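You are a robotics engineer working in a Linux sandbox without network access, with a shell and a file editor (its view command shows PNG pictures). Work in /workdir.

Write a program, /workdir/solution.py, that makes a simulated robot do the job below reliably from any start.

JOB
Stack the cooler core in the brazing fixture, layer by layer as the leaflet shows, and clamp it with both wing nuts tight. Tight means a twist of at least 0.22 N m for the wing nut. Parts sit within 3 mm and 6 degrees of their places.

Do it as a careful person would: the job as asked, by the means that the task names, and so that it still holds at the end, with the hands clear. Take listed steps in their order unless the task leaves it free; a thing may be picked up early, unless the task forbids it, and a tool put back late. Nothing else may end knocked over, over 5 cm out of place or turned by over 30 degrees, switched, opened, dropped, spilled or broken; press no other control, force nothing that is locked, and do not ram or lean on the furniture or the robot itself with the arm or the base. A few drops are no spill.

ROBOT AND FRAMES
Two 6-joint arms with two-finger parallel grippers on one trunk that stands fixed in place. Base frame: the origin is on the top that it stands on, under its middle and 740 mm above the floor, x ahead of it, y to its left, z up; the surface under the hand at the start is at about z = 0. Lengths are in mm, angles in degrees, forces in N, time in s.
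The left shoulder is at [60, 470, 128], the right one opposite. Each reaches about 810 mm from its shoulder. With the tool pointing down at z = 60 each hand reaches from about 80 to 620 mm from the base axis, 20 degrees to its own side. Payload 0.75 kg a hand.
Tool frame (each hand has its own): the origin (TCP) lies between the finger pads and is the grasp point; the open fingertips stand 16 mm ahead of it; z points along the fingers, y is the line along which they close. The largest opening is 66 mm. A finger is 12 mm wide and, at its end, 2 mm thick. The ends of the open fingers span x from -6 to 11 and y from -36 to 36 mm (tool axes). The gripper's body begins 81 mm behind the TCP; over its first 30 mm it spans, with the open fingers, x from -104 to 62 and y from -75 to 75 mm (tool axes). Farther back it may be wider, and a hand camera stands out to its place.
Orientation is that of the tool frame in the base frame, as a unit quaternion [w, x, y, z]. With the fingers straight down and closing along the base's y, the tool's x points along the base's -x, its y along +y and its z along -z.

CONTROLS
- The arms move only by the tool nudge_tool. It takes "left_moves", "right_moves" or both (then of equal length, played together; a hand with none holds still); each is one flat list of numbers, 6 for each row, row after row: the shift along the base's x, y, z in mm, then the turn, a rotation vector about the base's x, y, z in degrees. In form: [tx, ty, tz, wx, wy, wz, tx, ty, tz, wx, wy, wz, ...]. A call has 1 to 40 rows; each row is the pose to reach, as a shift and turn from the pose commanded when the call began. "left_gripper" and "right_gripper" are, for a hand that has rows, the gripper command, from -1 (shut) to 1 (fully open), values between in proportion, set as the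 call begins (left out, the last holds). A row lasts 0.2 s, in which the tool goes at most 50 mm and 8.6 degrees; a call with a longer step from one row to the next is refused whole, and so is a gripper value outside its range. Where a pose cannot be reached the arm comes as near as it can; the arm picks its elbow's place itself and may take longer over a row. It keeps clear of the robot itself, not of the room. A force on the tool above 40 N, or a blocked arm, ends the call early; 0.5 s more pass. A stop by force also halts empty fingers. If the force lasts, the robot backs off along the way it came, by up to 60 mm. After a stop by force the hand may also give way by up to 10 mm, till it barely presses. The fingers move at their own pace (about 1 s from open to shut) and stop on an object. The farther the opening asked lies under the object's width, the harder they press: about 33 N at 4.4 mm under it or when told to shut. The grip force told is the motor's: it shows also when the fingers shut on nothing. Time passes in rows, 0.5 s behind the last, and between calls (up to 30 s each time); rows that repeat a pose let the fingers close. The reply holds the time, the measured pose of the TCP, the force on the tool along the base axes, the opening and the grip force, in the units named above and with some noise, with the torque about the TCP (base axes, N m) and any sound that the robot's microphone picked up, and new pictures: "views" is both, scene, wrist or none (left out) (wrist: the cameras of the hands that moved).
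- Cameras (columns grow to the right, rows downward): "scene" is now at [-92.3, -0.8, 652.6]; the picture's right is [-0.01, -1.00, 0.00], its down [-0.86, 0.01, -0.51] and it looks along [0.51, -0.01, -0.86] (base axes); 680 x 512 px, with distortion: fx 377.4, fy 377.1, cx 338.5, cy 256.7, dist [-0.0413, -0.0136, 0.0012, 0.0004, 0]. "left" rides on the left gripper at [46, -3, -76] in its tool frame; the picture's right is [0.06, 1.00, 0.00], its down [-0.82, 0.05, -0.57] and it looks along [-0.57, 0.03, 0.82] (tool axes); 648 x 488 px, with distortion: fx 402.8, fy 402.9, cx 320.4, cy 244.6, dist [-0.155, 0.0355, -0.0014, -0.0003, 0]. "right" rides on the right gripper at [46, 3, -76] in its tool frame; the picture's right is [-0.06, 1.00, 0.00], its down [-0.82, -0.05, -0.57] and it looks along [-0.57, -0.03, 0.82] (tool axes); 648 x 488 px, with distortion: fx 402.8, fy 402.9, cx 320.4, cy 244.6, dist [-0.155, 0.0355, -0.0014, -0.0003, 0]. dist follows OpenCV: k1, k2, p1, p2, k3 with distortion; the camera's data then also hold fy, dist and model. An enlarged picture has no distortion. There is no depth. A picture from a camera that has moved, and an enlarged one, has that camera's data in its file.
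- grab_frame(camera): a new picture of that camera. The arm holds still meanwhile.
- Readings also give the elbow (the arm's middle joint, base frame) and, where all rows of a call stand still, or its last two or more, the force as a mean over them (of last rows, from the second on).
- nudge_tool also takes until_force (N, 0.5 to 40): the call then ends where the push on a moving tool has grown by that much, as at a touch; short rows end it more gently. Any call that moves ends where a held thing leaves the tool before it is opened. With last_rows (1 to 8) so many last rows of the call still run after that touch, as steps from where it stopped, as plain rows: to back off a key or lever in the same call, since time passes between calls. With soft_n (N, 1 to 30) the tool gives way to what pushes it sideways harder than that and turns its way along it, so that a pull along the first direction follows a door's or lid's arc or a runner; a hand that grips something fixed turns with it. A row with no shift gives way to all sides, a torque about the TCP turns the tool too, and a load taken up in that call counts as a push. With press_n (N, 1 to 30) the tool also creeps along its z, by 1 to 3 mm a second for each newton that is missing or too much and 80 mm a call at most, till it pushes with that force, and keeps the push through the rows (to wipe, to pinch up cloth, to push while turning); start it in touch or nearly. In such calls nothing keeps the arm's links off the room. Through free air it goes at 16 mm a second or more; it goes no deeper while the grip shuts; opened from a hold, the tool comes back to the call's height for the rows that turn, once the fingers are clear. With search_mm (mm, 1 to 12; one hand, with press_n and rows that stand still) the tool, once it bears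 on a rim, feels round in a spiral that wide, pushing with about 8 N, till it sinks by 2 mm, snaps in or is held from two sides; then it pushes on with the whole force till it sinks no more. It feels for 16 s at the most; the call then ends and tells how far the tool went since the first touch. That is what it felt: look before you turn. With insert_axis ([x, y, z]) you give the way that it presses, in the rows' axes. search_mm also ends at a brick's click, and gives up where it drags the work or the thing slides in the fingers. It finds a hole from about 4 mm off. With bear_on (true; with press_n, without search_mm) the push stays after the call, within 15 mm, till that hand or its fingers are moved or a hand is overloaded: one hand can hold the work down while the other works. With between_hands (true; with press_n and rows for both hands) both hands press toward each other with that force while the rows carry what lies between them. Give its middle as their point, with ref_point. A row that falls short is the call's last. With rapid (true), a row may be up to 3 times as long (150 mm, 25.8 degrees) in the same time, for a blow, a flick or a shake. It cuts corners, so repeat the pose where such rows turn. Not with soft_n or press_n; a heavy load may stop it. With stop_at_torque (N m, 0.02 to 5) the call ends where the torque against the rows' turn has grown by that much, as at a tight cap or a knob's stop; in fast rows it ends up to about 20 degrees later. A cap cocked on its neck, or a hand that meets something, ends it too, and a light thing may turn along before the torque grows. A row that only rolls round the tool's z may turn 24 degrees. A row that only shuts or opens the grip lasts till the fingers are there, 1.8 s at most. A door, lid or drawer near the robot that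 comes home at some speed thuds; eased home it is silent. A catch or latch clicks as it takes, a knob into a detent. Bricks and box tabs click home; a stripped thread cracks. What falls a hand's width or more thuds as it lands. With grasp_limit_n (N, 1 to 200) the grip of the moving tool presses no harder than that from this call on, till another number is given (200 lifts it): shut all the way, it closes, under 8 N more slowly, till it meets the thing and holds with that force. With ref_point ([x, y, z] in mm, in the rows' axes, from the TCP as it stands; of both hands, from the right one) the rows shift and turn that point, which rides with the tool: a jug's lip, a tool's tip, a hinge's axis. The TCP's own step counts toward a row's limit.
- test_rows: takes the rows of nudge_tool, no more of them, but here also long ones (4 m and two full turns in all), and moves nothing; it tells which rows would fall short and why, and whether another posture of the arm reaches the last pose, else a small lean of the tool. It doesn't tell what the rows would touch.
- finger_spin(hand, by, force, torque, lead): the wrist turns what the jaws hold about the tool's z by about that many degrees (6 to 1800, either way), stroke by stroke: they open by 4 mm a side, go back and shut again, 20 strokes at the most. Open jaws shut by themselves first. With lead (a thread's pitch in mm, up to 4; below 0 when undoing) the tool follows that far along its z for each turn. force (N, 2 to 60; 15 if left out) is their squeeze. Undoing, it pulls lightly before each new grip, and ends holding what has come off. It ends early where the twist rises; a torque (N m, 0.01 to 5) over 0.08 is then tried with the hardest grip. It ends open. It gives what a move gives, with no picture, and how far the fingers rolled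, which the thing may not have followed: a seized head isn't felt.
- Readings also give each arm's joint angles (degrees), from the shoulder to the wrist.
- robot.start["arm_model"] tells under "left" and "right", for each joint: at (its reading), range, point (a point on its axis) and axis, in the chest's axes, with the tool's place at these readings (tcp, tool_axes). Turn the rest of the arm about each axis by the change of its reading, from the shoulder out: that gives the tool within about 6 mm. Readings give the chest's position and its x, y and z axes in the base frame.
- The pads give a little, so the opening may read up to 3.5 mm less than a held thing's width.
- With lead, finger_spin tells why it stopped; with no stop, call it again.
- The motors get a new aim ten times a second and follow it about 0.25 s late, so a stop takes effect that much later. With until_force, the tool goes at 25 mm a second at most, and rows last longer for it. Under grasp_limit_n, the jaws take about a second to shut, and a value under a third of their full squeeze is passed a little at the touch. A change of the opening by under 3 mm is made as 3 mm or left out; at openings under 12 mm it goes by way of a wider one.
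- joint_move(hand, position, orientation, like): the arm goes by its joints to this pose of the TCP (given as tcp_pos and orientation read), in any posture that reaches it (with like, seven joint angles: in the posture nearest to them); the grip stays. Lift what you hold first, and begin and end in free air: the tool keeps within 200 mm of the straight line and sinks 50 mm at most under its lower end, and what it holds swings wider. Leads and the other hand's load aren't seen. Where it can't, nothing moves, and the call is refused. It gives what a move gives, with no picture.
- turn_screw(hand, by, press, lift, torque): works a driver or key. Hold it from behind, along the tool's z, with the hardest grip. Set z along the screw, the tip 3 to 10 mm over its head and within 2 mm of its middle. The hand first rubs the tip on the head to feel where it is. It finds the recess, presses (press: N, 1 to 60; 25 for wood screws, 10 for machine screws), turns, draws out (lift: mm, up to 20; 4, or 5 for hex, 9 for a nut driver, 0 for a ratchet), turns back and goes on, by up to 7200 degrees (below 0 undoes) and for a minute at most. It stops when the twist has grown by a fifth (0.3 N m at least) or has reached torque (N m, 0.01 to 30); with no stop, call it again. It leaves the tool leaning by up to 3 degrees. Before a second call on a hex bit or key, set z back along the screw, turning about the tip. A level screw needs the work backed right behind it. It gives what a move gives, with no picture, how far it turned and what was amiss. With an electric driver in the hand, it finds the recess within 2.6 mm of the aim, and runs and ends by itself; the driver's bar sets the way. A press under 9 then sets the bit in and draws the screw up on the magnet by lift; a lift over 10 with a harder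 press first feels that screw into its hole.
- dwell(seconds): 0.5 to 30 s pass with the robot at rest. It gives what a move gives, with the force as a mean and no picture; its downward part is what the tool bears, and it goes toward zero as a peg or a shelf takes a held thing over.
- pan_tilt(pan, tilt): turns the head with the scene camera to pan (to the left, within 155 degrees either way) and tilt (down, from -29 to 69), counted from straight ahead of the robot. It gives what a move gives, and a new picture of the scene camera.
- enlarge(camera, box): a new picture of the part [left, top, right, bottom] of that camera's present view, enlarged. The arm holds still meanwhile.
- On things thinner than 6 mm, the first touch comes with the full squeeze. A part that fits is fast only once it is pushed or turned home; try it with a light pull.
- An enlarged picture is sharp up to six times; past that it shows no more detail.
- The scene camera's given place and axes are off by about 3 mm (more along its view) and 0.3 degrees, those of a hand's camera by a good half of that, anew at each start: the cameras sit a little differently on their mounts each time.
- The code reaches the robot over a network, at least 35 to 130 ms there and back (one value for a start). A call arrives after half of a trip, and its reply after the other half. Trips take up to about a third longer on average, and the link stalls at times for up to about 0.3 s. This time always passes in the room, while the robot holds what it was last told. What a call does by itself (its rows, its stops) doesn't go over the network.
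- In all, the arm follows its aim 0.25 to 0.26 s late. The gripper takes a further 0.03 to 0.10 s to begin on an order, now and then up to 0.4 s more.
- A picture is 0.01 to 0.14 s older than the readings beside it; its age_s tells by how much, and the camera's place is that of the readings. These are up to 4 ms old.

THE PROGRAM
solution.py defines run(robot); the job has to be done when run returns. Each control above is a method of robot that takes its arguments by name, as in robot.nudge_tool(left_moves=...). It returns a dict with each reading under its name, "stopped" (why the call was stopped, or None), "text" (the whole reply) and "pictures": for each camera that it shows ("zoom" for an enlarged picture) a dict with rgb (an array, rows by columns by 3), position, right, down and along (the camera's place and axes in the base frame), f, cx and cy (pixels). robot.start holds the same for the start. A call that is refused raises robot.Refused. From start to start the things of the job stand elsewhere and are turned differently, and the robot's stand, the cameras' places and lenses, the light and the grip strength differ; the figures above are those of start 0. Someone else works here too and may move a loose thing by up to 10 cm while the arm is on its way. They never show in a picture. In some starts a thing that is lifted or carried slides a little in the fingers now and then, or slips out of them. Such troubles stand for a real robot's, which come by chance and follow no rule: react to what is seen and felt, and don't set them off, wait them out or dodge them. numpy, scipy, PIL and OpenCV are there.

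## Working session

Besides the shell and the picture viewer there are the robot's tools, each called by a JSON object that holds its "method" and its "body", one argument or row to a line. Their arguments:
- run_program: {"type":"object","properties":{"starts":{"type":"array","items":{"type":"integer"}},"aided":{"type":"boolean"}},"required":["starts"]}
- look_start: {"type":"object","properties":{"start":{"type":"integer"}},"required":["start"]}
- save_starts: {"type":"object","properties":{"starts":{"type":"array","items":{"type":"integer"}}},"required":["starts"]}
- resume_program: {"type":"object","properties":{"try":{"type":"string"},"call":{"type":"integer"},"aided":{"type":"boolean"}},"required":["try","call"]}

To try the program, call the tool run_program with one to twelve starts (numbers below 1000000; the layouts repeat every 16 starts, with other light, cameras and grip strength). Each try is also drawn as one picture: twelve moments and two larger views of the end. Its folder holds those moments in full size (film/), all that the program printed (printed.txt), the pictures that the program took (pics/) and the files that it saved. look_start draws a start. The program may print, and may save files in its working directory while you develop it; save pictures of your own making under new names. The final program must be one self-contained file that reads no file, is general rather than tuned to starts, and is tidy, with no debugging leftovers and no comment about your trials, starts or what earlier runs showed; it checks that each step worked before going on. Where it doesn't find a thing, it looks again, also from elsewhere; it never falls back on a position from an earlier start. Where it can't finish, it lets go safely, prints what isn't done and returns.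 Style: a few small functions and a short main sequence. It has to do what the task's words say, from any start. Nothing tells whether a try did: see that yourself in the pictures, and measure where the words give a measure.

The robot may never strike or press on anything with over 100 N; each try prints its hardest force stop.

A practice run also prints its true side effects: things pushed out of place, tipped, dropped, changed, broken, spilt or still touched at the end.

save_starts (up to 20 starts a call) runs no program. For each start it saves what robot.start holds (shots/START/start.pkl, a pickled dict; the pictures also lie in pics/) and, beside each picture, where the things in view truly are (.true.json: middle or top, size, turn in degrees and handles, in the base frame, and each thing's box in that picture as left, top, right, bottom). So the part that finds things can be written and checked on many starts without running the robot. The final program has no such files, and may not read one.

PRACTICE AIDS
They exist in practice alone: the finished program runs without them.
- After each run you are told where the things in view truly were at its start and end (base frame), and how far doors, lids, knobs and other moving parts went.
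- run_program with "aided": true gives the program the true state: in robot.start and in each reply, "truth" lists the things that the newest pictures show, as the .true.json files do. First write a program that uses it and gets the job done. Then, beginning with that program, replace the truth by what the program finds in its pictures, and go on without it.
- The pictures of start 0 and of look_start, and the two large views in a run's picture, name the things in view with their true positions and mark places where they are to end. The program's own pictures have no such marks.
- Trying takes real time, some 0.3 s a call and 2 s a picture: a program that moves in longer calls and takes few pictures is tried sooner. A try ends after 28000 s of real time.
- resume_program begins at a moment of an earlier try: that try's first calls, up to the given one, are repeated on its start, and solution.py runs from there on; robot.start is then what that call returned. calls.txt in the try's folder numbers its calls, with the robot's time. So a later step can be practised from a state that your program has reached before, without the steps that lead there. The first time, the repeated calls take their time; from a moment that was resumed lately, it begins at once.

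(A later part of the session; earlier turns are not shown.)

```bash
cd /workdir; cat src/70_handling*
```

```text
# ---------------------------------------------------------------- taking, carrying and leaving things

def approach(bench, arm, pose):
    """Brings a hand to travelling height near a pose, with the other arm out of the way."""
    for other in bench.arms:
        if other is not arm:
            other.park()
    arm.travel(bench.hover(arm, pose))


def lower(arm, goal, pace=8, within=2, slack=3.5, push=0, **options):
    """Goes down to a pose, bearing down harder while that brings it nearer; it may end up to slack mm above it.

    Gives the push that it took to get there.
    """
    short = np.inf
    for _ in range(4):
        arm.glide(goal, pace, push=push, **options)
        before, short = short, arm.pose[2, 3] - goal[2, 3]
        if short < within:
            return push
        blocked = push > 2 and before - short < 0.7
        push += short / -(arm.chain.motion(arm.joints)[1][2] @ arm.sag(arm.joints))
        if blocked or push > 8:
            break
    if short > max(within + 1.5, slack):
        raise Trouble(f'the {arm.hand} hand met something {short:.0f} mm too early')
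    return 0


def rise(bench, arm, height):
    """Goes straight up as far as the arm reaches, to that height at most, and then to travelling height."""
    for lift in np.arange(height - arm.pose[2, 3], 3, -5):
        if arm.joints_for(raised(arm.pose, lift), arm.joints) is not None:
            arm.glide(raised(arm.pose, lift), 15)
            break
    hover = bench.hover(arm, arm.pose)
    if arm.joints_for(hover, arm.joints) is None:
        hover = pointing_down(*hover[:3, 3], yaw_of(hover @ DOWN))
    arm.glide(hover)
    arm.jump(arm.aim)


def look_at(bench, arm, thing, hold):
    """Brings the open hand close over a thing, and gives the thing as the hand's camera sees it."""
    approach(bench, arm, raised(thing.pose @ hold.pose, LOOK_HEIGHT))
    arm.take_bearings(bench.landmarks())
    seen, others = copy(thing), [other for other in bench.things if other is not thing]
    doubt = spread(4, 4, 1 if thing.sure else 3, 0.3, 0.3, 3) if lies_flat(thing.pose) else ASTRAY
    for _ in range(3):
        aimed = seen.pose
        lower(arm, raised(aimed @ hold.pose, LOOK_HEIGHT), 25, 6, **arm.jaws(FULL_GAP))
        if locate(arm.picture(), seen, doubt, others) is None:
            raise Trouble(f'the {thing.kind} is not where it was')
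        if np.abs(step_between(aimed, seen.pose)[[0, 1, 5]]).max() < 4:
            break
    return seen


def sort_plates(bench):
    """Tells the thick plates from the thin sheets, whose tops lie lower on the rack and are more bluish."""
    if set(ON_RACK) & set(missing(bench.things)):
        raise Trouble('one of the plates is not to be seen')
    plates, tops = [thing for thing in bench.things if thing.kind in ON_RACK], []
    for plate in plates:
        plan = bench.plan(plate, plate.pose, plate.pose)
        if plan.arm is None:
            raise Trouble('no arm reaches one of the plates')
        plate.pose = plan.start
        seen = look_at(bench, plan.arm, plate, plan.hold)
        tops.append(seen.pose[2, 3] + seen.size[2])
        plate.pose = flat(*seen.pose[:2, 3], RACK_TOP, yaw_of(seen.pose))
        rise(bench, plan.arm, 0)
    bench.before = bench.overview()
    blues = [bench.before[0].blueness(apply(plate.pose, lattice(block(140, 40, 0), (10, 10, 10)))) for plate in plates]
    for kind, k in zip(sorted(plate.kind for plate in plates), np.argsort(np.multiply(blues, 30) - tops)):
        plates[k].kind, plates[k].sure = kind, True


def take(bench, plan):
    """Grips a thing; the jaws centre and square it."""
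    thing, arm, hold = plan.thing, plan.arm, plan.hold
    thing.pose = plan.start
    arm.tried += [plan.start @ hold.pose, plan.end @ hold.pose]
    goal = look_at(bench, arm, thing, hold).pose @ hold.pose
    arm.glide(raised(goal, 18), **arm.jaws(hold.opening))
    lower(arm, goal, slack=7 if thing.kind in ON_RACK else 4)
    arm.trim(raised(goal, max(arm.pose[2, 3] - goal[2, 3], 0)), 1, 3, push=0)
    arm.set_gap(0, grasp_limit_n=GRIPS[thing.kind][1])
    if not -6 < arm.gap - hold.width < 2:
        raise Trouble(f'the jaws closed to {arm.gap:.0f} mm on the {thing.kind}')
    arm.hold, arm.grip = hold, moved(np.eye(4), step_between(arm.pose, goal) * (1, 0, 1, 0, 1, 0)) @ inverse(hold.pose)
    if plan.sliding:
        arm.glide(raised(plan.end @ inverse(arm.grip), 1), 10, push=0)
    bench.vacate(thing)
    arm.held, thing.astray = thing, False


def check_grip(arm):
    """Measures by the hand's camera how the held thing sits in the fingers. Gives the view and the doubt left."""
    thing, view = arm.held, arm.picture()
    thing.pose = arm.pose @ arm.grip
    closer = copy(view)
    closer.open = view.open | (thing.kind == 'short bar')  # its ends, at the fingers, tell how far off it is
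    play = spread(3, 1, 2, 4, 3, 1.5) if thing.kind == 'wing nut' else spread(3, 1, 2, 0.7, 3, 0.7)
    doubt = locate(closer, thing, play, must_tell=[int(thing.size[0] > 100)])
    if doubt is None:
        raise Trouble(f'the {thing.kind} does not show between the fingers')
    arm.grip = inverse(arm.pose) @ thing.pose
    return view, doubt


def check_aim(bench, arm):
    """Measures the held thing against the fixture: a long one from the head, a short one from the hand."""
    thing, error = arm.held, spread([0.8] * 3, [0.15] * 3)
    if thing.kind in CRESTS:
        seen = Thing(thing.kind, arm.pose @ arm.grip)
        locate(arm.hide_in(bench.close_up()), seen, spread(3, 1.5, 1, 1, 1, 1.5))
        arm.grip = arm.grip @ flat(x=step_between(arm.pose @ arm.grip, seen.pose)[0])
        return
    view, doubt = check_grip(arm)
    if thing.size[0] > 100:
        lengthwise = spread(2.5 * (thing.kind == 'long bar'), [0] * 5)
        locate(arm.hide_in(bench.close_up()), thing, doubt + error + lengthwise)
    else:
        seen = Thing('fixture', bench.fixture.pose)
        locate(view, seen, error, [thing, *bench.stack()])
        thing.pose = bench.fixture.pose @ inverse(seen.pose) @ thing.pose
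    arm.grip = inverse(arm.pose) @ thing.pose


def let_go(bench, arm, height):
    """Stops pushing, opens the fingers a little and draws the hand away upward."""
    arm.follow([arm.joints], push=arm.held.weight / 2)
    thing, arm.held = arm.held, None
    thing.pose = arm.pose @ arm.grip
    arm.set_gap(arm.gap + 11)
    rise(bench, arm, height)


def set_down(bench, arm, spot, sliding=False):
    """Leaves the held thing on the table or the rack."""
    thing, goal = arm.held, spot @ inverse(arm.grip)
    if not sliding:
        approach(bench, arm, raised(goal, LOOK_HEIGHT))
        lower(arm, raised(goal, LOOK_HEIGHT), 25, 6)
        lower(arm, goal, slack=20)
    let_go(bench, arm, goal[2, 3] + LOOK_HEIGHT)
    thing.pose = thing.home = flat(*thing.pose[:2, 3], spot[2, 3] * lies_flat(spot), yaw_of(thing.pose))
    thing.astray = not lies_flat(spot)


def put_back(bench, arm):
    """Leaves the held thing where it came from, or else on a free spot, as upright as the hand can lean."""
    thing, heights, tool = arm.held, bench.heights(without=arm.held), inverse(arm.grip)
    lean = np.degrees(np.arctan2(tool[2, 0], -tool[2, 2]))
    tipped = frame(turn=tool[:3, 1] * (np.clip(lean, -MOST_LEAN[-1], MOST_LEAN[1]) - lean))
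    tipped = raised(tipped, -lowest(thing, tipped))
    spots = [pose @ tipped for spot in (thing.home, *bench.free_spots(thing)[:600:3]) for pose in both_ways(spot)]
    set_down(bench, arm, min(spots, key=lambda spot: max(bench.effort(arm, arm.hold, spot, LOOK_HEIGHT, heights, 0), 8)))


def track_down(bench, thing):
    """Finds a thing that got away: roughly by what has changed in the head's pictures, then from a hand as well."""
    evidence, ground = [changes(*pair) for pair in zip(bench.overview(), bench.before)], relief(bench.bodies(thing))
    middle = hunt(thing, evidence, ground, thing.pose[:3, 3], 100)[:3, 3]
    views = [bench.head.close_up(middle + block(1, 1, 0) * (max(thing.size) + 40))]
    arm = min(bench.arms, key=lambda arm: arm.stretch(frame(middle) @ DOWN))
    for yaw in (-50, -140):
        approach(bench, arm, flat(*middle, yaw * arm.side) @ pointing_down(-60, 0, 0))
        views.append(arm.picture())
    pose = hunt(thing, evidence + [features(view, thing) for view in views], ground, middle, 40)
    others = [(other.shape, other.pose, 0) for other in bench.things if other is not thing]

    def scene(view):
        return lambda x: [(shape, inverse(view.pose) @ place, weight)
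                          for shape, place, weight in [(thing.shape, moved(pose, x), 1), *others]]
    fit = Fit([(view, scene(view)) for view in views], spread(1, 1, 0.5, 0.1, 0.1, 1) if lies_flat(pose) else ASTRAY / 4)
    if fit.quality() < 0.45:
        raise Trouble(f'the {thing.kind} is not to be found')
    thing.pose = pose if thing.kind in CRESTS else moved(pose, fit.x)


def drag_clear(bench, thing):
    """Draws a thing that no hand can grip to a bare place, with shut fingers on its top near the rim."""
    best, heights, bare = Plan(MOST_COST), bench.heights(without=thing), bench.bare(thing, 6)
    for x, y in set(product(*np.outer(np.maximum(np.subtract(thing.size[:2], 16), 0), (-0.5, 0, 0.5)))) - {(0, 0)}:
        ends = (thing.pose @ flat(*np.array([x, y]) * way / np.hypot(x, y)) for way in range(60, 141, 20))
        if (end := next(filter(bare, ends), None)) is None:
            continue
        later = min(bench.plan(thing, end, end, rough=True).cost, 60)
        for arm, yaw, lean in product(bench.arms, range(0, 360, 45), (0, 25)):
            hold = Hold(thing.kind, 0, lean)
            hold.pose, hold.opening = pointing_down(x, y, thing.size[2] + lean / 11, yaw, lean) @ frame(-TIP), 0
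            cost = later + hold.cost + sum(bench.effort(arm, hold, pose, LOOK_HEIGHT, heights, 0) for pose in (thing.pose, end))
            best = min(best, Plan(cost, thing, arm, hold, thing.pose, end), key=first)
    if best.arm:
        best.arm.tried.append(best.start @ best.hold.pose)
        touch = look_at(bench, best.arm, thing, best.hold).pose @ best.hold.pose
        lower(best.arm, raised(touch, 4), **best.arm.jaws(0))
        best.arm.glide(raised(touch, -1), 2, push=3)
        bench.vacate(thing)
        thing.pose, thing.astray = best.end, True
        best.arm.glide(frame((best.end - best.start)[:3, 3]) @ best.arm.pose, 5, push=3)
        rise(bench, best.arm, LOOK_HEIGHT + best.arm.pose[2, 3])


def fetch(bench, kind, goal, clearance):
    """Takes the handiest thing of a kind in a grip that suits the goal, by way of another spot if need be.

    Gives the arm, and the goal turned the way round that suits it.
    """
    if not bench.loose(kind):
        raise Trouble(f'no {kind} is to be seen')
    direct = plan = min((bench.plan(thing, thing.pose, goal, clearance) for thing in bench.loose(kind)), key=first)
    for relay in (relay for thing in bench.loose(kind) if direct.cost > 5 for relay in bench.relays(thing)):
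        if relay.cost + 4 < plan.cost:
            cost = relay.cost + 4 + bench.plan(relay.thing, relay.end, goal, clearance).cost
            plan = min(plan, relay._replace(cost=cost), key=first)
    if plan.arm is None:
        drag_clear(bench, bench.loose(kind)[0])
        raise Trouble(f'no arm could bring the {kind} to its place')
    take(bench, plan)
    if not plan.sliding:
        rise(bench, plan.arm, plan.arm.pose[2, 3] + LOOK_HEIGHT)
    if plan is direct:
        return plan.arm, plan.end
    set_down(bench, plan.arm, plan.end, plan.sliding)
    return fetch(bench, kind, goal, clearance)


# ---------------------------------------------------------------- the stack

Part = namedtuple('Part', 'kind place way', defaults=[(0, 0), [(0, 0, 0)]])  # in the fixture's frame, on its layer

# First a bar, then the fin, which is brought up to it, then the other bar into the room that is left.
WIDE = [Part('short bar', (75, 0), [(74.5, 0, 1)]),
        Part('wide fin', (1, 0), [(-5.6, 0, 2), (3.5, 0, 1)]),
        Part('short bar', (-75, 0), [(-74.2, 0, 14), (-77.5, 0, 12), (-77, 0, 3), (-75.5, 0, 1)])]
NARROW = [Part('long bar', (0, 22), [(0, 21.5, 1)]),
          Part('narrow fin', (0, -7.5), [(0, -7.5, 0.5)]),
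          Part('long bar', (0, -22), [(0, -21.2, 15), (0, -22.8, 12), (0, -22.5, 1)])]
# The top parts are eased to and fro, off the shoulders below the studs' threads.
TOP_PLATE = [Part('thick plate', way=[(0, 0, 16), (3, 0, 14), (-3, 0, 11), (3, 0, 9), (0, 0, 0)])]
GRAPHITE = [Part('graphite block', way=[(0, 0, 13), (3, 0, 10), (-3, 0, 7), (3, 0, 4), (0, 0, 0)])]
CLAMP = [Part('pressure bar', way=[(0, 0, 0), (1.5, 0, 0), (0, 1.5, 0), (-1.5, 0, 0), (0, -1.5, 0), (0, 0, 0)])]
SHEET = [Part('thin sheet')]
LAYERS = [[Part('thick plate')], WIDE, SHEET, NARROW, SHEET, WIDE, TOP_PLATE, GRAPHITE, CLAMP]


def line_up(bench, arm, pose):
    """Brings the held thing to a pose just over the studs, and makes sure by the cameras that it is there."""
    approach(bench, arm, pose @ inverse(arm.grip))
    if arm.held.kind not in CRESTS:
        check_grip(arm)
    arm.reach(pose @ inverse(arm.grip))
    for limit in (1.2, 1.2, 1.6, 2):
        check_aim(bench, arm)
        error = step_between(pose, arm.pose @ arm.grip)
        arm.trim(pose @ inverse(arm.grip))
        if np.abs(error[[0, 1, 5]] * (1, 1, 1.5)).max() < limit:
            return
    raise Trouble(f'the {arm.held.kind} does not come to rest over its place')


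def lies_at(thing, place):
    """Whether a thing's pose, either way round, is as near to its place as the cameras can tell."""
    limits = [4.5 if length <= 10 else 2.8 for length in thing.size[:2]] + [3.3, 6, 2.2, 4]
    if thing.kind in CRESTS:
        limits[1] = 8
    return any((np.abs(step_between(place, pose)) < limits).all() for pose in both_ways(thing.pose))


def rides(view, thing, place):
    """Whether it is a wide fin with an end propped up: the head then sees its crests beyond its far edge."""
    def far_edge(x):
        across, along = np.arange(x - 4.5, x + 4.6, 0.5), np.arange(20, 40, 0.5)
        points = np.stack(np.broadcast_arrays(across[:, None], along, thing.size[2]), -1)
        contrast = np.log(view.colours(view.pixels(apply(into_view, points))).mean(2) + 25).std(0)
        return along[np.argmax(np.cumsum(contrast - contrast[:10].mean() / 2))]
    into_view = inverse(view.pose) @ place
    return thing.kind == 'wide fin' and max(far_edge(-62), far_edge(62)) > 30


def point_at(bench, thing, place, shifts):
    """Leads shut fingers, turned as if to grip a thing at a place, through some shifts from there. Gives the arm."""
    plan, push = bench.plan(thing, place, place), 0
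    if plan.arm is None:
        raise Trouble(f'no arm reaches the {thing.kind} in the fixture')
    poses = [frame(place[:3, :3] @ shift) @ plan.start @ plan.hold.pose for shift in shifts]
    approach(bench, plan.arm, poses[0])
    lower(plan.arm, poses[0], 25, 6, **plan.arm.jaws(0))
    for pose in poses[1:]:
        push = lower(plan.arm, pose, 4, slack=5, push=push)
    return plan.arm


def push_fin_home(bench, level):
    """Pushes the narrow fin up to the first long bar."""
    fin = next(thing for thing in bench.stack() if thing.kind == 'narrow fin')
    middle = bench.fixture.pose @ flat(0, 0, level + 1)
    arm = point_at(bench, fin, middle, [(0, -34, 20), (0, -34, 0), (0, -25, 0), (0, -15, 0), (0, -22, 2)])
    rise(bench, arm, STUD_TOP + 25)
    fin.pose = middle @ flat(0, 1, -1)


def drag_bar(bench, bar, place):
    """Draws a long bar lengthwise to its place with the fingertips on its top."""
    arm = point_at(bench, bar, place, [(0, 0, 25), (0, 0, 9)])
    arm.glide(raised(arm.pose, -3.5), 2, push=3)
    arm.trim(frame(-step_between(place, bar.pose)[0] * place[:3, 0]) @ arm.pose, 0.5, push=3)
    rise(bench, arm, STUD_TOP + 25)


def lay_in(bench, part, level):
    """Brings a part and lowers it, along the points of its way, onto the layer whose top is at that level."""
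    crowded = part is NARROW[-1]  # the fin leaves no room for a finger, so the bar drops the last bit
    if crowded:
        push_fin_home(bench, level)
    planned = bench.fixture.pose @ flat(*part.way[0][:2], level + 4 - min(GRIPS[part.kind][0], 0))
    arm, entry = fetch(bench, part.kind, planned, STUD_TOP + 1 - level)
    thing, turn, push = arm.held, inverse(planned) @ entry, 0
    line_up(bench, arm, raised(entry, STUD_TOP + 1 - level))
    least = max(0, (9.7 if crowded else 0.7) - apply(inverse(arm.grip), FINGER[[0, 4]])[:, 2].min())
    for count, (x, y, z) in enumerate(part.way):
        pose = bench.fixture.pose @ flat(x, y, level + max(z, least)) @ turn @ inverse(arm.grip)
        push = lower(arm, pose, 3 if count else 8, slack=3.5 if crowded else 5.5, push=push)
        if part.kind in ('short bar', 'long bar') and count in (0, len(part.way) - 1):
            arm.trim(pose, 0.8, 3, push=push)
    let_go(bench, arm, STUD_TOP + 25)
    return thing


def stack_part(bench, part, level):
    """Lays a part in its place and checks by the head camera that it lies there, unless it has dropped right into it."""
    spot = flat(*part.place, level)
    place = bench.fixture.pose @ spot
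    dropped_in = next((thing for thing in bench.loose(part.kind)
                       if lies_at(thing, place) and not rides(bench.close_up(), thing, place)), None)
    thing = dropped_in or lay_in(bench, part, level)
    thing.astray, thing.pose = True, place
    for drags_left in range(3 * (part.kind == 'long bar'), -1, -1):
        views, screens = bench.overview(), [*bench.stack(), bench.fixture]
        place = bench.fixture.pose @ spot
        play = spread(5 if part.kind == 'long bar' else 2, 2, 1, 1, 1, 1.5) if any(part.place) else spread(1, 0.5, 3, 2, 2, 0.3)
        shows = locate(views[1], thing, play, screens, least=0.85 if part.kind == 'short bar' else 0.45) is not None
        if not (drags_left and shows and abs(step_between(place, thing.pose)[0]) > 1.8):
            break
        drag_bar(bench, thing, place)
    if not (dropped_in or shows and lies_at(thing, place) and not rides(views[1], thing, place)):
        raise Trouble(f'the {part.kind} does not lie in its place')
    bench.before, thing.pose, thing.stacked, thing.astray = views, place, True, False
```

```bash
cd /workdir; cat src/80_nuts* src/90_main*
```

```text
# ---------------------------------------------------------------- the wing nuts

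THREAD_TOP, SNUG, TIGHT = 81.0, 0.13, 0.33  # mm, N m, N m
STROKE_END, STROKE, WING_LEAD = 150, 215, 45  # a finger's edge meets a wing this far past the middle between the two
CLEAR_GAP, DRIVING_GAP = 54, 19.5


def lying_holds(nut):
    """Holds across the wing tips of a nut on its side. Those that lean far enough to its top can stand it up."""
    wings, top = nut.pose[:3, 1], nut.pose[:3, 2]
    pivot = flat(*apply(nut.pose, (0, 0, 15)), np.degrees(np.arctan2(-wings[0], wings[1])))
    pivot = max(both_ways(pivot), key=lambda pose: pose[:3, 0] @ top)
    tilt = np.degrees(np.arctan2(pivot[:3, 0] @ top, top[2]))
    height = pivot[2, 3] - lowest(nut, nut.pose) - 0.7
    for way, lean in product((1, -1), range(-20, 51, 5)):
        hold, sine, cosine = Hold(nut.kind, 0, 0), np.sin(np.radians(lean)), np.cos(np.radians(lean))
        hold.pose = (inverse(nut.pose) @ pivot @ pointing_down(0, 0, 0, 90 - 90 * way, way * lean)
                     @ frame((0, 0, (height - 5.15 * abs(sine)) / cosine) - TIP))
        hold.rights = tilt - lean - MOST_LEAN[-way] < 40
        hold.cost = 25 * (not hold.rights) + (lean / 20) ** 2 + (15 * wings[2] * sine) ** 2
        yield hold


def stand_up(bench, nut):
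    """Turns a wing nut that lies on its side back onto its foot, after moving it as it lies if need be."""
    def plan_at(pose):
        return min((Plan(hold.cost + bench.effort(arm, hold, pose, LOOK_HEIGHT, heights, 0), nut, arm, hold, pose, pose)
                    for hold, arm in product(ways, bench.arms)), key=first)

    def awkwardness(pose):
        effort = bench.effort(plan.arm, plan.hold, pose, LOOK_HEIGHT, heights, 0)
        return effort + plan_at(pose).cost if effort < MOST_COST else effort
    for _ in range(3):
        if nut.pose[2, 2] > 0.7:
            return
        heights, ways = bench.heights(without=nut), list(lying_holds(nut))
        plan, lying = plan_at(nut.pose), frame(-np.r_[nut.pose[:2, 3], lowest(nut, nut.pose)]) @ nut.pose
        if plan.cost > MOST_COST:
            raise Trouble('no arm gets at the wing nut that lies on its side')
        take(bench, plan)
        rise(bench, plan.arm, plan.arm.pose[2, 3] + LOOK_HEIGHT)
        if plan.hold.rights:
            put_back(bench, plan.arm)
        else:
            spots = [pose @ lying for spot in bench.free_spots(nut)[:200:5] for pose in both_ways(spot)]
            set_down(bench, plan.arm, min(spots, key=awkwardness))
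        track_down(bench, nut)


def start_nut(bench, x):
    """Lets a wing nut down over a stud's plain tip, gently till it is sure to be on."""
    for nut in bench.loose('wing nut'):
        stand_up(bench, nut)
    arm, tip = fetch(bench, 'wing nut', bench.fixture.pose @ flat(x, 0, STUD_TOP, 90), 8)
    for _ in range(3):
        line_up(bench, arm, raised(tip, 5))
        arm.glide(raised(tip, -7) @ inverse(arm.grip), 2, push=0)
        if (arm.pose @ arm.grip)[2, 3] < STUD_TOP - 3:
            break
        rise(bench, arm, arm.pose[2, 3] + 15)
    else:
        raise Trouble('the wing nut does not go over its stud')
    lower(arm, raised(tip, THREAD_TOP - STUD_TOP) @ inverse(arm.grip), 3, 4)
    arm.held.stacked = True
    let_go(bench, arm, STUD_TOP + 40)


def locate_nut(view, nut, screens=(), least=0.45):
    """Corrects the height and the turn of a wing nut that should sit on a stud. Tells whether it does."""
    seen, guesses = copy(nut), [nut.pose @ flat(yaw=yaw) for yaw in range(0, 180, 30)]
    if locate(view, seen, spread(1, 1, 3, 0.3, 0.3, 10), screens, guesses=guesses, least=least) is None:
        return False
    nut.pose = flat(*nut.pose[:2, 3], seen.pose[2, 3], yaw_of(seen.pose))
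    return True


def put_nut_on(bench, x):
    """Gives the wing nut that the head camera shows on a stud, after putting one there if need be."""
    while True:
        views = bench.overview()
        seen = Thing('wing nut', bench.fixture.pose @ flat(x, 0, THREAD_TOP - 3))
        distance, nut = min(((np.linalg.norm(row_between(thing.pose, seen.pose)[:2]), thing) for thing in bench.things
                             if thing.kind == seen.kind), key=first, default=(np.inf, None))
        if nut and locate_nut(bench.head.close_up(apply(seen.pose, block(60, 60, 20))), seen, [bench.fixture], 0.65):
            bench.before, nut.pose, nut.stacked, nut.astray = views, seen.pose, True, False
            return nut
        if distance < STUD_X and nut.stacked:
            nut.stacked, nut.astray = False, True
            raise Trouble('the wing nut does not sit on its stud')
        start_nut(bench, x)


def between_wings(arm, nut, level):
    """The pose, and the wrist's angle, with the fingers midway between a nut's wings and a stroke ahead of them."""
    pose = pointing_down(*nut.pose[:2, 3], level + 5 + TIP[2], yaw_of(nut.pose) + 90)
    first, spin = STROKE_END - STROKE - 20, (arm.chain.solve(pose) - arm.errors[:6])[SPIN] * arm.chain.sense
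    start = first + (spin - first) % 180
    return pose @ flat(yaw=start - spin), start


def is_down(arm, nut, level):
    """Looks how a nut's wings stand, and tells whether it is down on the pressure bar."""
    if not locate_nut(arm.picture(), nut):
        raise Trouble('a wing nut does not show between the fingers')
    return nut.pose[2, 3] < level + 4.5


def drive_wings(arm, nut, level, twist, snug):
    """Pushes the wings round with the fingers' edges, in small steps once the nut is snug. Tells if it took the twist."""
    tight, twists = False, [0]
    for _ in range(24):
        pose, start = between_wings(arm, nut, level)
        arm.spin_to(start, 22, **arm.jaws(CLEAR_GAP))
        arm.trim(pose, 1.6, push=0)
        snug = snug or arm.spin_to(STROKE_END, 14, stop_at_torque=0.12, **arm.jaws(DRIVING_GAP))
        while snug and not tight and arm.spin < STROKE_END + 10:
            stopped = arm.spin_to(arm.spin + 8, 2, stop_at_torque=0.25, **arm.jaws(DRIVING_GAP))
            twists.append(arm.reply[f'{arm.hand}_torque'][2])
            tight = 'torque' in (stopped or '') or np.mean(twists[-2:]) > twist
        nut.pose = flat(*nut.pose[:3, 3], yaw_of(arm.pose) + 90 + WING_LEAD)
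        snug = snug and twists[-1] > SNUG
        if tight:
            break
    arm.spin_to(arm.spin - WING_LEAD, 10, **arm.jaws(CLEAR_GAP))
    return tight


def tighten_nut(bench, x, level, twist):
    """Screws a stud's nut down till it takes a twist, and sees that it then sits on the pressure bar."""
    nut = put_nut_on(bench, x)
    arm = min(bench.arms, key=lambda arm: arm.stretch(nut.pose @ DOWN))
    pose, _ = between_wings(arm, nut, level)
    approach(bench, arm, raised(pose, LOOK_HEIGHT))
    lower(arm, raised(pose, LOOK_HEIGHT), 25, 6, **arm.jaws(CLEAR_GAP))
    lower(arm, pose)
    if not drive_wings(arm, nut, level, twist, snug=is_down(arm, nut, level)):
        raise Trouble('a wing nut does not get tight')
    if not is_down(arm, nut, level):
        raise Trouble('a wing nut is stuck above the pressure bar')
    rise(bench, arm, STUD_TOP + 40)


# ---------------------------------------------------------------- the job

TRIES = 9


def withdraw(bench):
    """Draws both hands back and lays down what one still holds."""
    for arm in bench.arms:
        if arm.held is None and 3 < arm.gap < FULL_GAP - 4:
            arm.set_gap(arm.gap + 11)
        if arm.pose[2, 3] < TRAVEL_HEIGHT - 10 or arm.halted:
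            rise(bench, arm, STUD_TOP + 25)
        if arm.held:
            put_back(bench, arm)
    for arm in bench.arms:
        arm.park()


def keep_kinds(known, things):
    """Gives the plates that were found anew the kinds of those lost ones that lay nearest."""
    lost, found = ([plate for plate in these if plate.kind in ON_RACK and plate not in those]
                   for these, those in ((known, things), (things, known)))
    distances = [np.sum((old.pose - new.pose)[:2, 3] ** 2) for old, new in product(lost, found)]
    for old, new in zip(*linear_sum_assignment(np.reshape(distances, (len(lost), len(found))))):
        found[new].kind = lost[old].kind


def recover(bench):
    """Clears the hands and finds out anew where everything lies."""
    withdraw(bench)
    for thing in bench.things:
        if thing.astray:
            track_down(bench, thing)
    if bench.fixture:
        known = bench.things
        bench.overview()
        bench.survey()
        bench.look_around()
        keep_kinds(known, bench.things)
        for thing in known if bench.before else ():
            if thing not in bench.things and thing.kind in missing(bench.things):
                bench.vacate(thing)
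                track_down(bench, thing)
                thing.astray = True
                bench.things.append(thing)


def persist(bench, step, *details):
    """Tries a step again and again, with a new look at the table after each failure. Tells whether it worked."""
    for arm in bench.arms:
        arm.tried = []
    for attempt in range(TRIES):
        try:
            if attempt:
                recover(bench)
            step(bench, *details)
            return True
        except (Trouble, bench.robot.Refused) as trouble:
            print(f'Trouble: {trouble}.')
    return False


def job():
    """The steps in their order, each with its name."""
    yield 'find the things', Bench.set_up
    yield 'sort the plates', sort_plates
    level = BASE_TOP
    for number, layer in enumerate(LAYERS, 1):
        for part in layer:
            yield f'lay a {part.kind} in layer {number}', stack_part, part, level
        level += SIZES[part.kind][2]
    yield 'put the right wing nut on', put_nut_on, STUD_X
    yield 'put the left wing nut on', put_nut_on, -STUD_X
    yield 'run the right wing nut down', tighten_nut, STUD_X, level, SNUG
    yield 'tighten the left wing nut', tighten_nut, -STUD_X, level, TIGHT
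    yield 'tighten the right wing nut', tighten_nut, STUD_X, level, TIGHT
    yield 'check the left wing nut again', tighten_nut, -STUD_X, level, TIGHT


def run(robot):
    bench, steps = Bench(robot), list(job())
    while steps and persist(bench, *steps[0][1:]):
        steps.pop(0)
    persist(bench, withdraw)
    if steps:
        print(f'Giving up. Not done: {"; ".join(step[0] for step in steps)}.')
    else:
        print('The core is stacked and both wing nuts are tight.')
```

```bash
cd /workdir; sed -n 160,334p src/50_arm.py; cat dev/dbg.py dev/build.py dev/ed.py dev/r.py dev/xr.py dev/x0.py dev/x9.py dev/drops.py
```

```text
        return None

    def jump(self, joints):
        """Goes by the joints to an aim that is told outright, so that the aim is known again."""
        pose = self.chain.pose(joints)
        self.read(self.robot.joint_move(
            hand=self.hand, position=pose[:3, 3].tolist(), like=np.insert(joints, 2, 0).tolist(),
            orientation=np.roll(Rotation.from_matrix(pose[:3, :3]).as_quat(), 1).tolist()))
        self.aim, self.halted = joints, False

    def follow(self, path, push=None, **options):
        """Leads the joints along a path of readings with their lags taken up, then slackens the aim against creep.

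        Where the tool may touch something, push is how hard it bears down, in N. Elsewhere, what is
        left of the way tells how the lags have changed.
        """
        turns = np.diff(np.vstack([self.joints, path]), axis=0)
        moving = np.abs(turns).sum(0) > 0.04
        edge = np.arange(6), (turns[-2:].sum(0) < 0).astype(int)
        slack = self.lags_at(path[-1]).mean(1)
        lag, taut = self.joints - self.aim, np.where(moving, self.lags_at(path[-1])[edge], slack)
        taut -= self.sag(path[-1]) * (push or 0)
        shares = np.minimum(np.arange(1, len(path) + 1) / np.ceil(len(path) / 3), 1)
        aims = [joints - lag - (taut - lag) * share for joints, share in zip(path, shares)]
        if stopped := self.send(aims + [aims[-1]] * 3 + [path[-1] - slack], **options):
            raise Trouble(f'the {self.hand} arm was stopped: {stopped}')
        if push is None and not self.halted:
            left, rates = np.clip(self.joints - path[-1], -1, 1) * moving, np.full((6, 2), 0.25)
            rates[edge] = 0.6
            self.lags = np.clip(self.lags + rates * left[:, None], LAGS - 0.5, LAGS + 0.5)

    def line(self, goal, pace):
        """The joints along a straight line to a pose, eased at both ends, with rows of up to pace mm."""
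        start, row = self.pose, row_between(self.pose, goal)
        count = int(np.ceil(1.57 * max(np.linalg.norm(row[:3]) / pace, np.linalg.norm(row[3:]) / 7)))
        path = [self.joints]
        for share in eased(count):
            pose = frame(turn=row[3:] * share) @ start
            pose[:3, 3] = start[:3, 3] + row[:3] * share
            path.append(self.need(pose, path[-1]))
        return path[1:]

    def glide(self, goal, pace=25, **options):
        self.follow(self.line(goal, pace), **options)

    def swing(self, start, end):
        """The joints on the way between two postures, never lower than the line between the tool's heights."""
        ends = self.pose_at(start), self.pose_at(end)
        poses = [self.pose_at(start + (end - start) * share) for share in np.linspace(0, 1, 9)]
        rows = np.array([row_between(a, b) for a, b in zip(poses, poses[1:])])
        size = max(np.linalg.norm(rows[:, :3], axis=1).max() / 40, np.linalg.norm(rows[:, 3:], axis=1).max() / 7)
        path = []
        for share in eased(int(np.ceil(1.57 * 8 * size))):
            joints = start + (end - start) * share
            pose = self.pose_at(joints)
            lack = ends[0][2, 3] * (1 - share) + ends[1][2, 3] * share - pose[2, 3]
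            higher = self.joints_for(raised(pose, lack), joints) if lack > 0.1 else None
            path.append(joints if higher is None else higher)
        return path

    def travel(self, goal, **options):
        self.follow(self.swing(self.joints, self.need(goal)), **options)

    def trim(self, goal, within=0.6, rounds=4, **options):
        """Nudges those joints that bring the fingertips nearest to their goal in spite of their scatter."""
        weights = np.array([1, 1, 0.25, 0.5, 0.5, 1])
        for _ in range(rounds):
            error = row_between(self.pose @ frame(TIP), goal @ frame(TIP)) * weights
            if np.linalg.norm(error) < within:
                break
            slopes = self.chain.motion(self.joints + self.errors[:6])[1]
            slopes[:3] += np.radians(np.cross(slopes[3:].T, self.pose[:3, :3] @ TIP)).T
            slopes *= weights[:, None]
            steps = [np.linalg.lstsq(slopes * moving, error, rcond=None)[0] for moving in product((0, 1), repeat=6)]
            step = min(steps[1:], key=lambda step: np.sum((slopes @ step - error) ** 2)
                       + np.sum((slopes * SCATTER * (np.abs(step) > 1e-6)) ** 2))
            self.follow([self.joints + step], **options)

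    def reach(self, goal, pace=25, **options):
        self.glide(goal, pace, **options)
        self.trim(goal)

    @property
    def spin(self):
        """The last joint's angle, counted the way that a nut is screwed on."""
        return self.joints[SPIN] * self.chain.sense

    def spin_to(self, spin, pace, **options):
        """Waits for the jaws, then turns the last joint alone. Gives why the robot stopped, or None."""
        angle = spin - self.spin
        turns = np.r_[0, 0, np.linspace(0, angle, int(np.ceil(abs(angle) / pace)) + 1), angle]
        return self.send(list(self.aim + np.outer(turns * self.chain.sense, np.arange(6) == SPIN)), **options)

    def set_gap(self, gap, **options):
        self.send([self.aim] * 2, **self.jaws(gap), **options)

    def jaws(self, gap):
        return {f'{self.hand}_gripper': float(np.clip(2 * gap / FULL_GAP - 1, -1, 1))}

    def park(self):
        joints = self.need(pointing_down(230, 520 * self.side, 260))
        if np.abs(joints - self.joints).max() > 8:
            self.follow(self.swing(self.joints, joints))
            self.jump(self.aim)

    def stretch(self, poses):
        """How far the wrist is from the shoulder at a pose."""
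        return np.linalg.norm(poses[..., :3, 3] - 200 * poses[..., :3, 2] - self.chain.pivots[SHOULDER], axis=-1)

    # ------------------------------------------------------------ seeing

    def camera(self, errors=None):
        """The hand camera's pose in the tool's frame."""
        errors = self.errors if errors is None else errors
        return frame(errors[9:12], errors[12:]) @ self.mount

    def picture(self):
        """A picture from the hand with the fingers masked; the readings are renewed from its place."""
        view = View(self.robot.grab_frame(camera=self.hand)['pictures'][self.hand])
        self.joints = self.chain.solve(view.pose @ inverse(self.mount), self.joints)
        for body in on_jaws(FINGER, self.gap) + on_jaws(KNUCKLE, self.gap):
            view.cover(apply(inverse(self.camera()), body), 5)
        view.pose = self.pose @ self.camera()
        return view

    def hide_in(self, view):
        """Masks the gripper in a view of the head camera."""
        for body in [*on_jaws(FINGER, self.gap), HAND_RAIL, HAND_BODY * (1, 0.35, 1)]:
            view.cover(apply(inverse(view.pose) @ self.pose, body), 6)
        return view

    def first_pictures(self):
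        yield self.robot.start['pictures'][self.hand]
        yield self.robot.grab_frame(camera=self.hand)['pictures'][self.hand]

    def find_mount(self, picture):
        """Measures how the camera sits on the gripper from where the fingertips show."""
        fingers = Shape(*on_jaws(FINGER, self.gap))

        def scene(x):
            return [(fingers, inverse(self.camera(np.r_[np.zeros(9), x])), 1)]
        self.errors, self.doubt = np.zeros(15), FIRST_DOUBT.copy()
        view, sight = View(picture), np.r_[self.mount[:3, 2], 0, 0, 0]
        view.open[250:] = 0
        prior = self.doubt[9:, 9:] + np.outer(3 * sight, 3 * sight)
        guess = search(view, scene, prior, (8, 5, 3))
        fit = max((Fit([(view, scene)], prior, guess + shift * sight) for shift in range(-6, 7, 2)), key=Fit.quality)
        if fit.quality() > 0.55:
            self.errors[9:], self.doubt[9:, 9:] = fit.x, fit.covariance + spread([0.15] * 3, [0.02] * 3)
        return fit.quality() > 0.55

    def take_bearings(self, things):
        """Compares a picture with the map and corrects the errors by it. Tells whether they matched."""
        view = self.picture()
        back = inverse(view.pose)
        slopes = np.array([step_between(view.pose, self.pose_at(self.joints, errors) @ self.camera(errors)) / 0.01
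                           for errors in self.errors + np.eye(15) / 100]).T
        prior = slopes @ self.doubt @ slopes.T + spread([0.4] * 3, [0.08] * 3)
        marks = [(t.shape, back @ t.pose, 0 if 'fin' in t.kind else 1) for t in things]

        def scene(x):
            undo = inverse(frame(x[:3], x[3:]))
            return [(shape, undo @ pose, weight) for shape, pose, weight in marks]
        fit = Fit([(view, scene)], prior, search(view, scene, prior))
        if fit.quality() > 0.6:
            gain = self.doubt @ slopes.T @ np.linalg.inv(prior)
            self.errors = self.errors + gain @ fit.x
            self.doubt = self.doubt - gain @ (prior - fit.covariance) @ gain.T
        return fit.quality() > 0.6


def eased(count):
    """Shares of a way, from just past 0 to 1, that begin and end slowly."""
    return (1 - np.cos(np.linspace(0, np.pi, max(count, 1) + 1)[1:])) / 2

import pickle as _pk, time as _tm, traceback as _tb, sys as _sys
np.set_printoptions(precision=1,suppress=True,linewidth=200)
_Q=[0]; _Q2=[0]; _LOG=[]; _N=[0]; _B=[None]; _OUT=[]
def _p(*a):
    _OUT.append(' '.join(map(str,a)))
    with open('trace.txt','a') as f: f.write(_OUT[-1]+'\n')
def _strip(r):
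    r=dict(r)
    if 'pictures' in r: r['pictures']={c:{k:(cv2.imencode('.jpg',v,[1,97,cv2.IMWRITE_JPEG_SAMPLING_FACTOR,cv2.IMWRITE_JPEG_SAMPLING_FACTOR_444])[1] if k=='rgb' else v) for k,v in p.items()} for c,p in r['pictures'].items()}
    return r
class _Rec:
    def __init__(s,robot): s.r=robot; s.start=robot.start; s.Refused=robot.Refused; _LOG.append(('start',{},_strip(robot.start),{}))
    def __getattr__(s,n):
        def f(**k):
            try: r=getattr(s.r,n)(**k)
            except s.Refused as e: _LOG.append((n,k,{'refused':str(e)},{})); _p('REFUSED',n,e); raise
            _LOG.append((n,k,_strip(r),{}))
            extra=[l for l in r.get('text','').split('\n') if l and 'joints allow' not in l and not l.startswith(('stops so far','time','left_','right_','chest','head pan','pictures','Pictures')) and n not in('enlarge','grab_frame','pan_tilt','test_rows')]
            if r.get('stopped') or extra: _p('  @%d'%(len(_LOG)-1),n,'stopped:',r.get('stopped'),'|'.join(extra)[:300])
            return r
        return f
def _draw(view,scene,x,spacing=6):
    im=view.image.copy(); im=np.clip(255*(im/255)**.7,0,255); im[view.open==0]*=(1,.8,.8); im=im.astype(np.uint8)
    p,n,_,o=expected_edges(view,scene,x,spacing)
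    if len(p):
        e,c=view.nearest_edges(p,n,2)
        for u,ee,cc in zip(p,e,c): cv2.circle(im,tuple(np.round(u*16).astype(int)),11,(0,255,0) if abs(ee)<1.2 and cc>.4 else (255,0,0),-1,cv2.LINE_AA,4)
    return im
_fit0=Fit.__init__
def _fit(self,shots,prior,*a,**k):
    _fit0(self,shots,prior,*a,**k)
    f=_sys._getframe(1); who=f.f_code.co_name
    if who=='<listcomp>': f=f.f_back; who=f.f_code.co_name
    if who=='fitted':
        if 'rest' in f.f_locals and self.support([0])<=_Q2[0]+.05: return
        _Q2[0]=max(self.support([0]),_Q2[0]*(a[0] is None))
    if who=='fitted' and a and a[0] is None and self.quality()<=_Q[0]+.02: return
    _Q[0]=self.quality()
    if who=='fitted' and f.f_back.f_back.f_code.co_name=='overview' and self.quality()>.6: return
    if who in('sharpen','level') or (who=='fitted' and f.f_back.f_locals.get('guesses') and self.quality()<.6): return
    if who=='fitted': f=f.f_back; who=f.f_back.f_code.co_name+('/head' if shots[0][0].size[0]>660 else '/hand')+' '+f.f_locals['thing'].kind
    _N[0]+=1
    _p('  fit %d @%d %s q %.2f/%d s %.2f x'%(_N[0],len(_LOG)-1,who,self.quality(),len(self.owner),self.support([0,1])),self.x)
    cv2.imwrite('fit%03d.jpg'%_N[0],np.hstack([cv2.resize(_draw(v,s,self.x),(648,488)) for v,s in shots])[:,:,::-1],[1,85])
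Fit.__init__=_fit
def _traced(owner,name,before=None,after=None):
    fn=globals()[name] if owner is None else getattr(owner,name)
    def g(*a,**k):
        if before: before(*a,**k)
        r=fn(*a,**k)
        if after: after(r,*a,**k)
        return r
    if owner is None: globals()[name]=g
    else: setattr(owner,name,g)
def _at(): return '@%d t%.0f'%(len(_LOG)-1,[l[2]['time'] for l in _LOG if 'time' in l[2]][-1])
def _pack(v): return dict(v.__dict__,image=cv2.imencode('.png',np.clip(v.image+.5,0,255).astype(np.uint8))[1])
def _unpack(d):
    v=View.__new__(View); v.__dict__.update(d); v.image=cv2.imdecode(d['image'],1).astype(np.float32); return v
def _save(b,tag):
    D=dict(things=[dict(t.__dict__) for t in b.things],arms=[{k:(b.things.index(v) if k=='held' and v is not None else v.__dict__ if k=='hold' and v is not None else v) for k,v in a.__dict__.items() if k not in('robot','chain','reply')} for a in b.arms],
      rest={k:v for k,v in b.__dict__.items() if k not in('things','arms','head','fixture','unknown','room','robot','before')},before=[_pack(v) for v in getattr(b,'before',None) or []],unknown=b.unknown.astype(np.uint8),room=np.minimum(b.room,255).astype(np.uint8),corr=b.head.correction,whole={k:v for k,v in b.head.whole.__dict__.items() if k not in('image','open')},start=_LOG[0][2])
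    import zlib; open('state_%s_%d.z'%(tag,len(_LOG)-1),'wb').write(zlib.compress(_pk.dumps(D),1))
def _restore(robot,D):
    from types import SimpleNamespace as NS
    b=Bench.__new__(Bench); b.__dict__.update(D['rest']); b.robot=robot; b.things=[]
    for d in D['things']: t=Thing(d['kind'],d['pose']); t.__dict__.update(d); b.things.append(t)
    b.fixture=[t for t in b.things if t.kind=='fixture'][0]; b.unknown=D['unknown'].astype(np.float32); b.room=D['room'].astype(np.float32); b.arms=[]; b.before=[_unpack(d) for d in D['before']]
    for d in D['arms']:
        a=Arm.__new__(Arm); a.tried=[]; a.__dict__.update(d); a.robot=robot; a.chain=Chain(D['start']['arm_model'][a.hand],D['start']['chest position']); a.held=None if a.held is None else b.things[a.held]; a.hold=a.hold and NS(**a.hold); b.arms.append(a)
    b.head=Head.__new__(Head); b.head.robot=robot; b.head.correction=D['corr']; b.head.whole=View.__new__(View); b.head.whole.__dict__.update(D['whole']); _B[0]=b
    return b
def _tip(arm,goal): return row_between(goal@frame(TIP),arm.pose@frame(TIP))
_traced(Bench,'survey',lambda b,*a:_B.__setitem__(0,b),lambda r,b,*a:_p('survey',_at(),'missing',missing(b.things)))
_traced(None,'stack_part',lambda b,p,*a,**k:(_p('==',p.kind,_at()),_save(b,p.kind.replace(' ',''))))
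_traced(None,'take',lambda b,p:_p(' take',p.arm.hand,p.thing.kind,p.start[:3,3],'yaw %.0f hold'%yaw_of(p.start),(p.hold.pose@frame(TIP))[:3,3],'lean %.0f'%np.degrees(np.arccos(-p.hold.pose[2,2])),'cost %.1f'%p.cost,'SLIDE'*bool(p.sliding),'to',p.end[:3,3],_at()),lambda r,b,p:_p(' took gap',p.arm.gap,'force',p.arm.reply[p.arm.hand+'_grasp_force'],_at()))
def _ypr(P): return Rotation.from_matrix(P[:3,:3]).as_euler('ZYX',degrees=True)
_traced(None,'hunt',None,lambda r,t,*a:_p('  hunt',t.kind,apply(r,(0,0,t.size[2]/2)),'ypr',_ypr(r),_at()))
_traced(None,'track_down',lambda b,t:_save(b,'hunt'),lambda r,b,t:_p('  tracked',t.kind,apply(t.pose,(0,0,t.size[2]/2)),'ypr',_ypr(t.pose),_at()))
_lf=locate_fin
def locate_fin(view,fin,doubt):
    was=fin.pose; r=_lf(view,fin,doubt); _N[0]+=1
    _p('  fin %d @%d %s/%s %s %s'%(_N[0],len(_LOG)-1,_sys._getframe(2).f_code.co_name,'head' if view.size[0]>660 else 'hand',fin.kind,r),step_between(was,fin.pose))
    cv2.imwrite('fit%03d.jpg'%_N[0],cv2.resize(_draw(view,lambda x:[(fin.shape,inverse(view.pose)@fin.pose,1)],np.zeros(1)),(648,488))[:,:,::-1],[1,85])
    return r
_traced(None,'look_at',None,lambda r,b,arm,t,h:_p('  top %.1f'%(r.pose[2,3]+r.size[2])))
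_traced(None,'lower',None,lambda r,arm,goal,*a,**k:_p('  lower z%.0f'%(goal@frame(TIP))[2,3],_tip(arm,goal),'@%d'%(len(_LOG)-1)))
_traced(Arm,'trim',None,lambda r,arm,goal,*a,**k:_p('  trim z%.0f'%(goal@frame(TIP))[2,3],_tip(arm,goal),'@%d'%(len(_LOG)-1)))
_traced(None,'drag_clear',lambda b,t:(_p(' drag',t.kind,t.pose[:3,3],_at()),_save(b,'drag')),lambda r,b,t:_p(' dragged',t.pose[:3,3],_at()))
_print=print
def print(*a): _print(*a); _p('TROUBLE' if str(a[0]).startswith('Trouble') else 'SAID',_at(),*a)
_traced(None,'recover',lambda b:_save(b,'trouble'))
_traced(None,'start_nut',lambda b,*a,**k:(_p('== nut',_at()),_save(b,'nut')))
_traced(None,'tighten_nut',lambda b,*a,**k:(_p('== tighten',_at()),_save(b,'tighten')))
_traced(None,'locate_nut',None,lambda r,v,nut,*a:_p('  nut',r,'z %.1f'%nut.pose[2,3]))
_traced(Bench,'overview',lambda b:_Q.append(b.fixture.pose),lambda r,b:_Q[-1] is b.fixture.pose or _p('  FIXTURE MOVED',step_between(_Q[-1],b.fixture.pose)))
def _st(r,arm,spin,pace,**k):
    if pace<20: _p('  spin %.0f/%.0f Tz %.2f gap %.1f'%(arm.spin,spin,arm.reply[arm.hand+'_torque'][2],arm.gap),arm.pose[:3,3],'@%d'%(len(_LOG)-1))
_traced(Arm,'spin_to',None,_st)
def _wrap(fn):
    def run(robot):
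        t=_tm.time()
        try: fn(_Rec(robot))
        except Exception: _p(_tb.format_exc()); _print(_tb.format_exc()[-600:])
        finally:
            _pk.dump(_LOG,open('log.pkl','wb')); _print('calls',len(_LOG),'real %.0f s'%(_tm.time()-t))
            if _B[0] is not None: _save(_B[0],'end')
    return run
def _load(f):
    import zlib,glob
    return _pk.loads(zlib.decompress(open(glob.glob('/workdir/runs/'+f)[0],'rb').read()))
import glob,sys
src=''.join(open(f).read() for f in sorted(glob.glob('/workdir/src/*.py')))
open('/workdir/dev/sol.py','w').write(src)
if len(sys.argv)>1:
    extra=''.join('\n\n'+open('/workdir/dev/'+n+'.py').read() for n in sys.argv[1:] if n!='final')
    open('/workdir/solution.py','w').write(src.rstrip()+'\n'+extra)
print(src.count('\n'),'lines')
def sub(fn,a,b):
    import glob
    fn=glob.glob('/workdir/src/%s*.py'%fn)[0] if not fn.endswith('.py') else fn
    s=open(fn).read(); assert s.count(a)==1,(fn,a,s.count(a)); open(fn,'w').write(s.replace(a,b))
"""r.py RUN CALL NSTEPS [extras]: builds solution.py to go on from a saved state"""
import sys,os
run,call,n=sys.argv[1:4]
open('xr.py','w').write('''
def _exp(robot):
    bench=_restore(robot,_load('%s/state_*_%s.z'))
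    for a in bench.arms: a.read(robot.start)
    k=2+len(bench.stack())
    for step in list(job())[k:k+%s]:
        if not persist(bench,*step[1:]): _p('GAVE UP'); break
    persist(bench,withdraw)
run=_wrap(_exp)
'''%(run,call,n))
os.system('python3 build.py dbg %s xr'%' '.join(sys.argv[4:]))
def _exp(robot):
    bench=_restore(robot,_load('052_start269/state_trouble_554.z'))
    for a in bench.arms: a.read(robot.start)
    k=2+len(bench.stack())
    recover(bench)
    for step in list(job())[k:k+1]:
        if not persist(bench,*step[1:]): _p('GAVE UP'); break
    persist(bench,withdraw)
run=_wrap(_exp)
run=_wrap(run)
TRIES=4
run=_wrap(run)
import random as _rd
_DROP=dict(armed=False,at=0,done=set(),p=1.0,step=None,kinds=None)
def _now(): return [l[2]['time'] for l in _LOG if 'time' in l[2]][-1]
def _arm_drop(r,b,p):
    if p.sliding or _DROP['step'] in _DROP['done'] or (_DROP['kinds'] and p.thing.kind not in _DROP['kinds']): return
    _DROP['done'].add(_DROP['step'])
    if _rd.random()<_DROP['p']: _DROP.update(armed=True,at=_now()+_rd.uniform(1,_DROP.get('span',20)))
_traced(None,'take',None,_arm_drop)
_traced(None,'persist',lambda *a:_DROP.update(step=object(),armed=False))
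_send0=Arm.send
def _send(arm,aims,**o):
    if _DROP['armed'] and arm.held and len(aims)>2 and _now()+.2*len(aims)>_DROP['at']:
        k=max(int((_DROP['at']-_now())/.2),0); _DROP['armed']=False
        if k>1: _send0(arm,aims[:k],**o)
        t=arm.held; _p('INJECT drop',t.kind,(arm.pose@arm.grip)[:3,3],_at()); arm.held=None
        _send0(arm,aims[k:k+4],**arm.jaws(arm.gap+9)); t.astray=True; t.pose=arm.pose@arm.grip
        raise Trouble('the %s was dropped for practice'%t.kind)
    return _send0(arm,aims,**o)
Arm.send=_send
def _truth(b,t):
    for l in _LOG[::-1]:
        if l[0]=='grab_frame' and l[1]['camera']=='scene' and 'truth' in l[2]:
            for u in l[2]['truth']:
                if u['name'].split()[0]==t.kind.split()[0] and np.linalg.norm(np.array(u['centre'][:2])-t.pose[:2,3])<200: _p('  truth',u['centre'],'yaw',u['yaw'],'tilt',u['tilt'],u['foot_top_z'])
            return
_td=track_down
def track_down(b,t):
    try: _td(b,t)
    finally: _truth(b,t)
```

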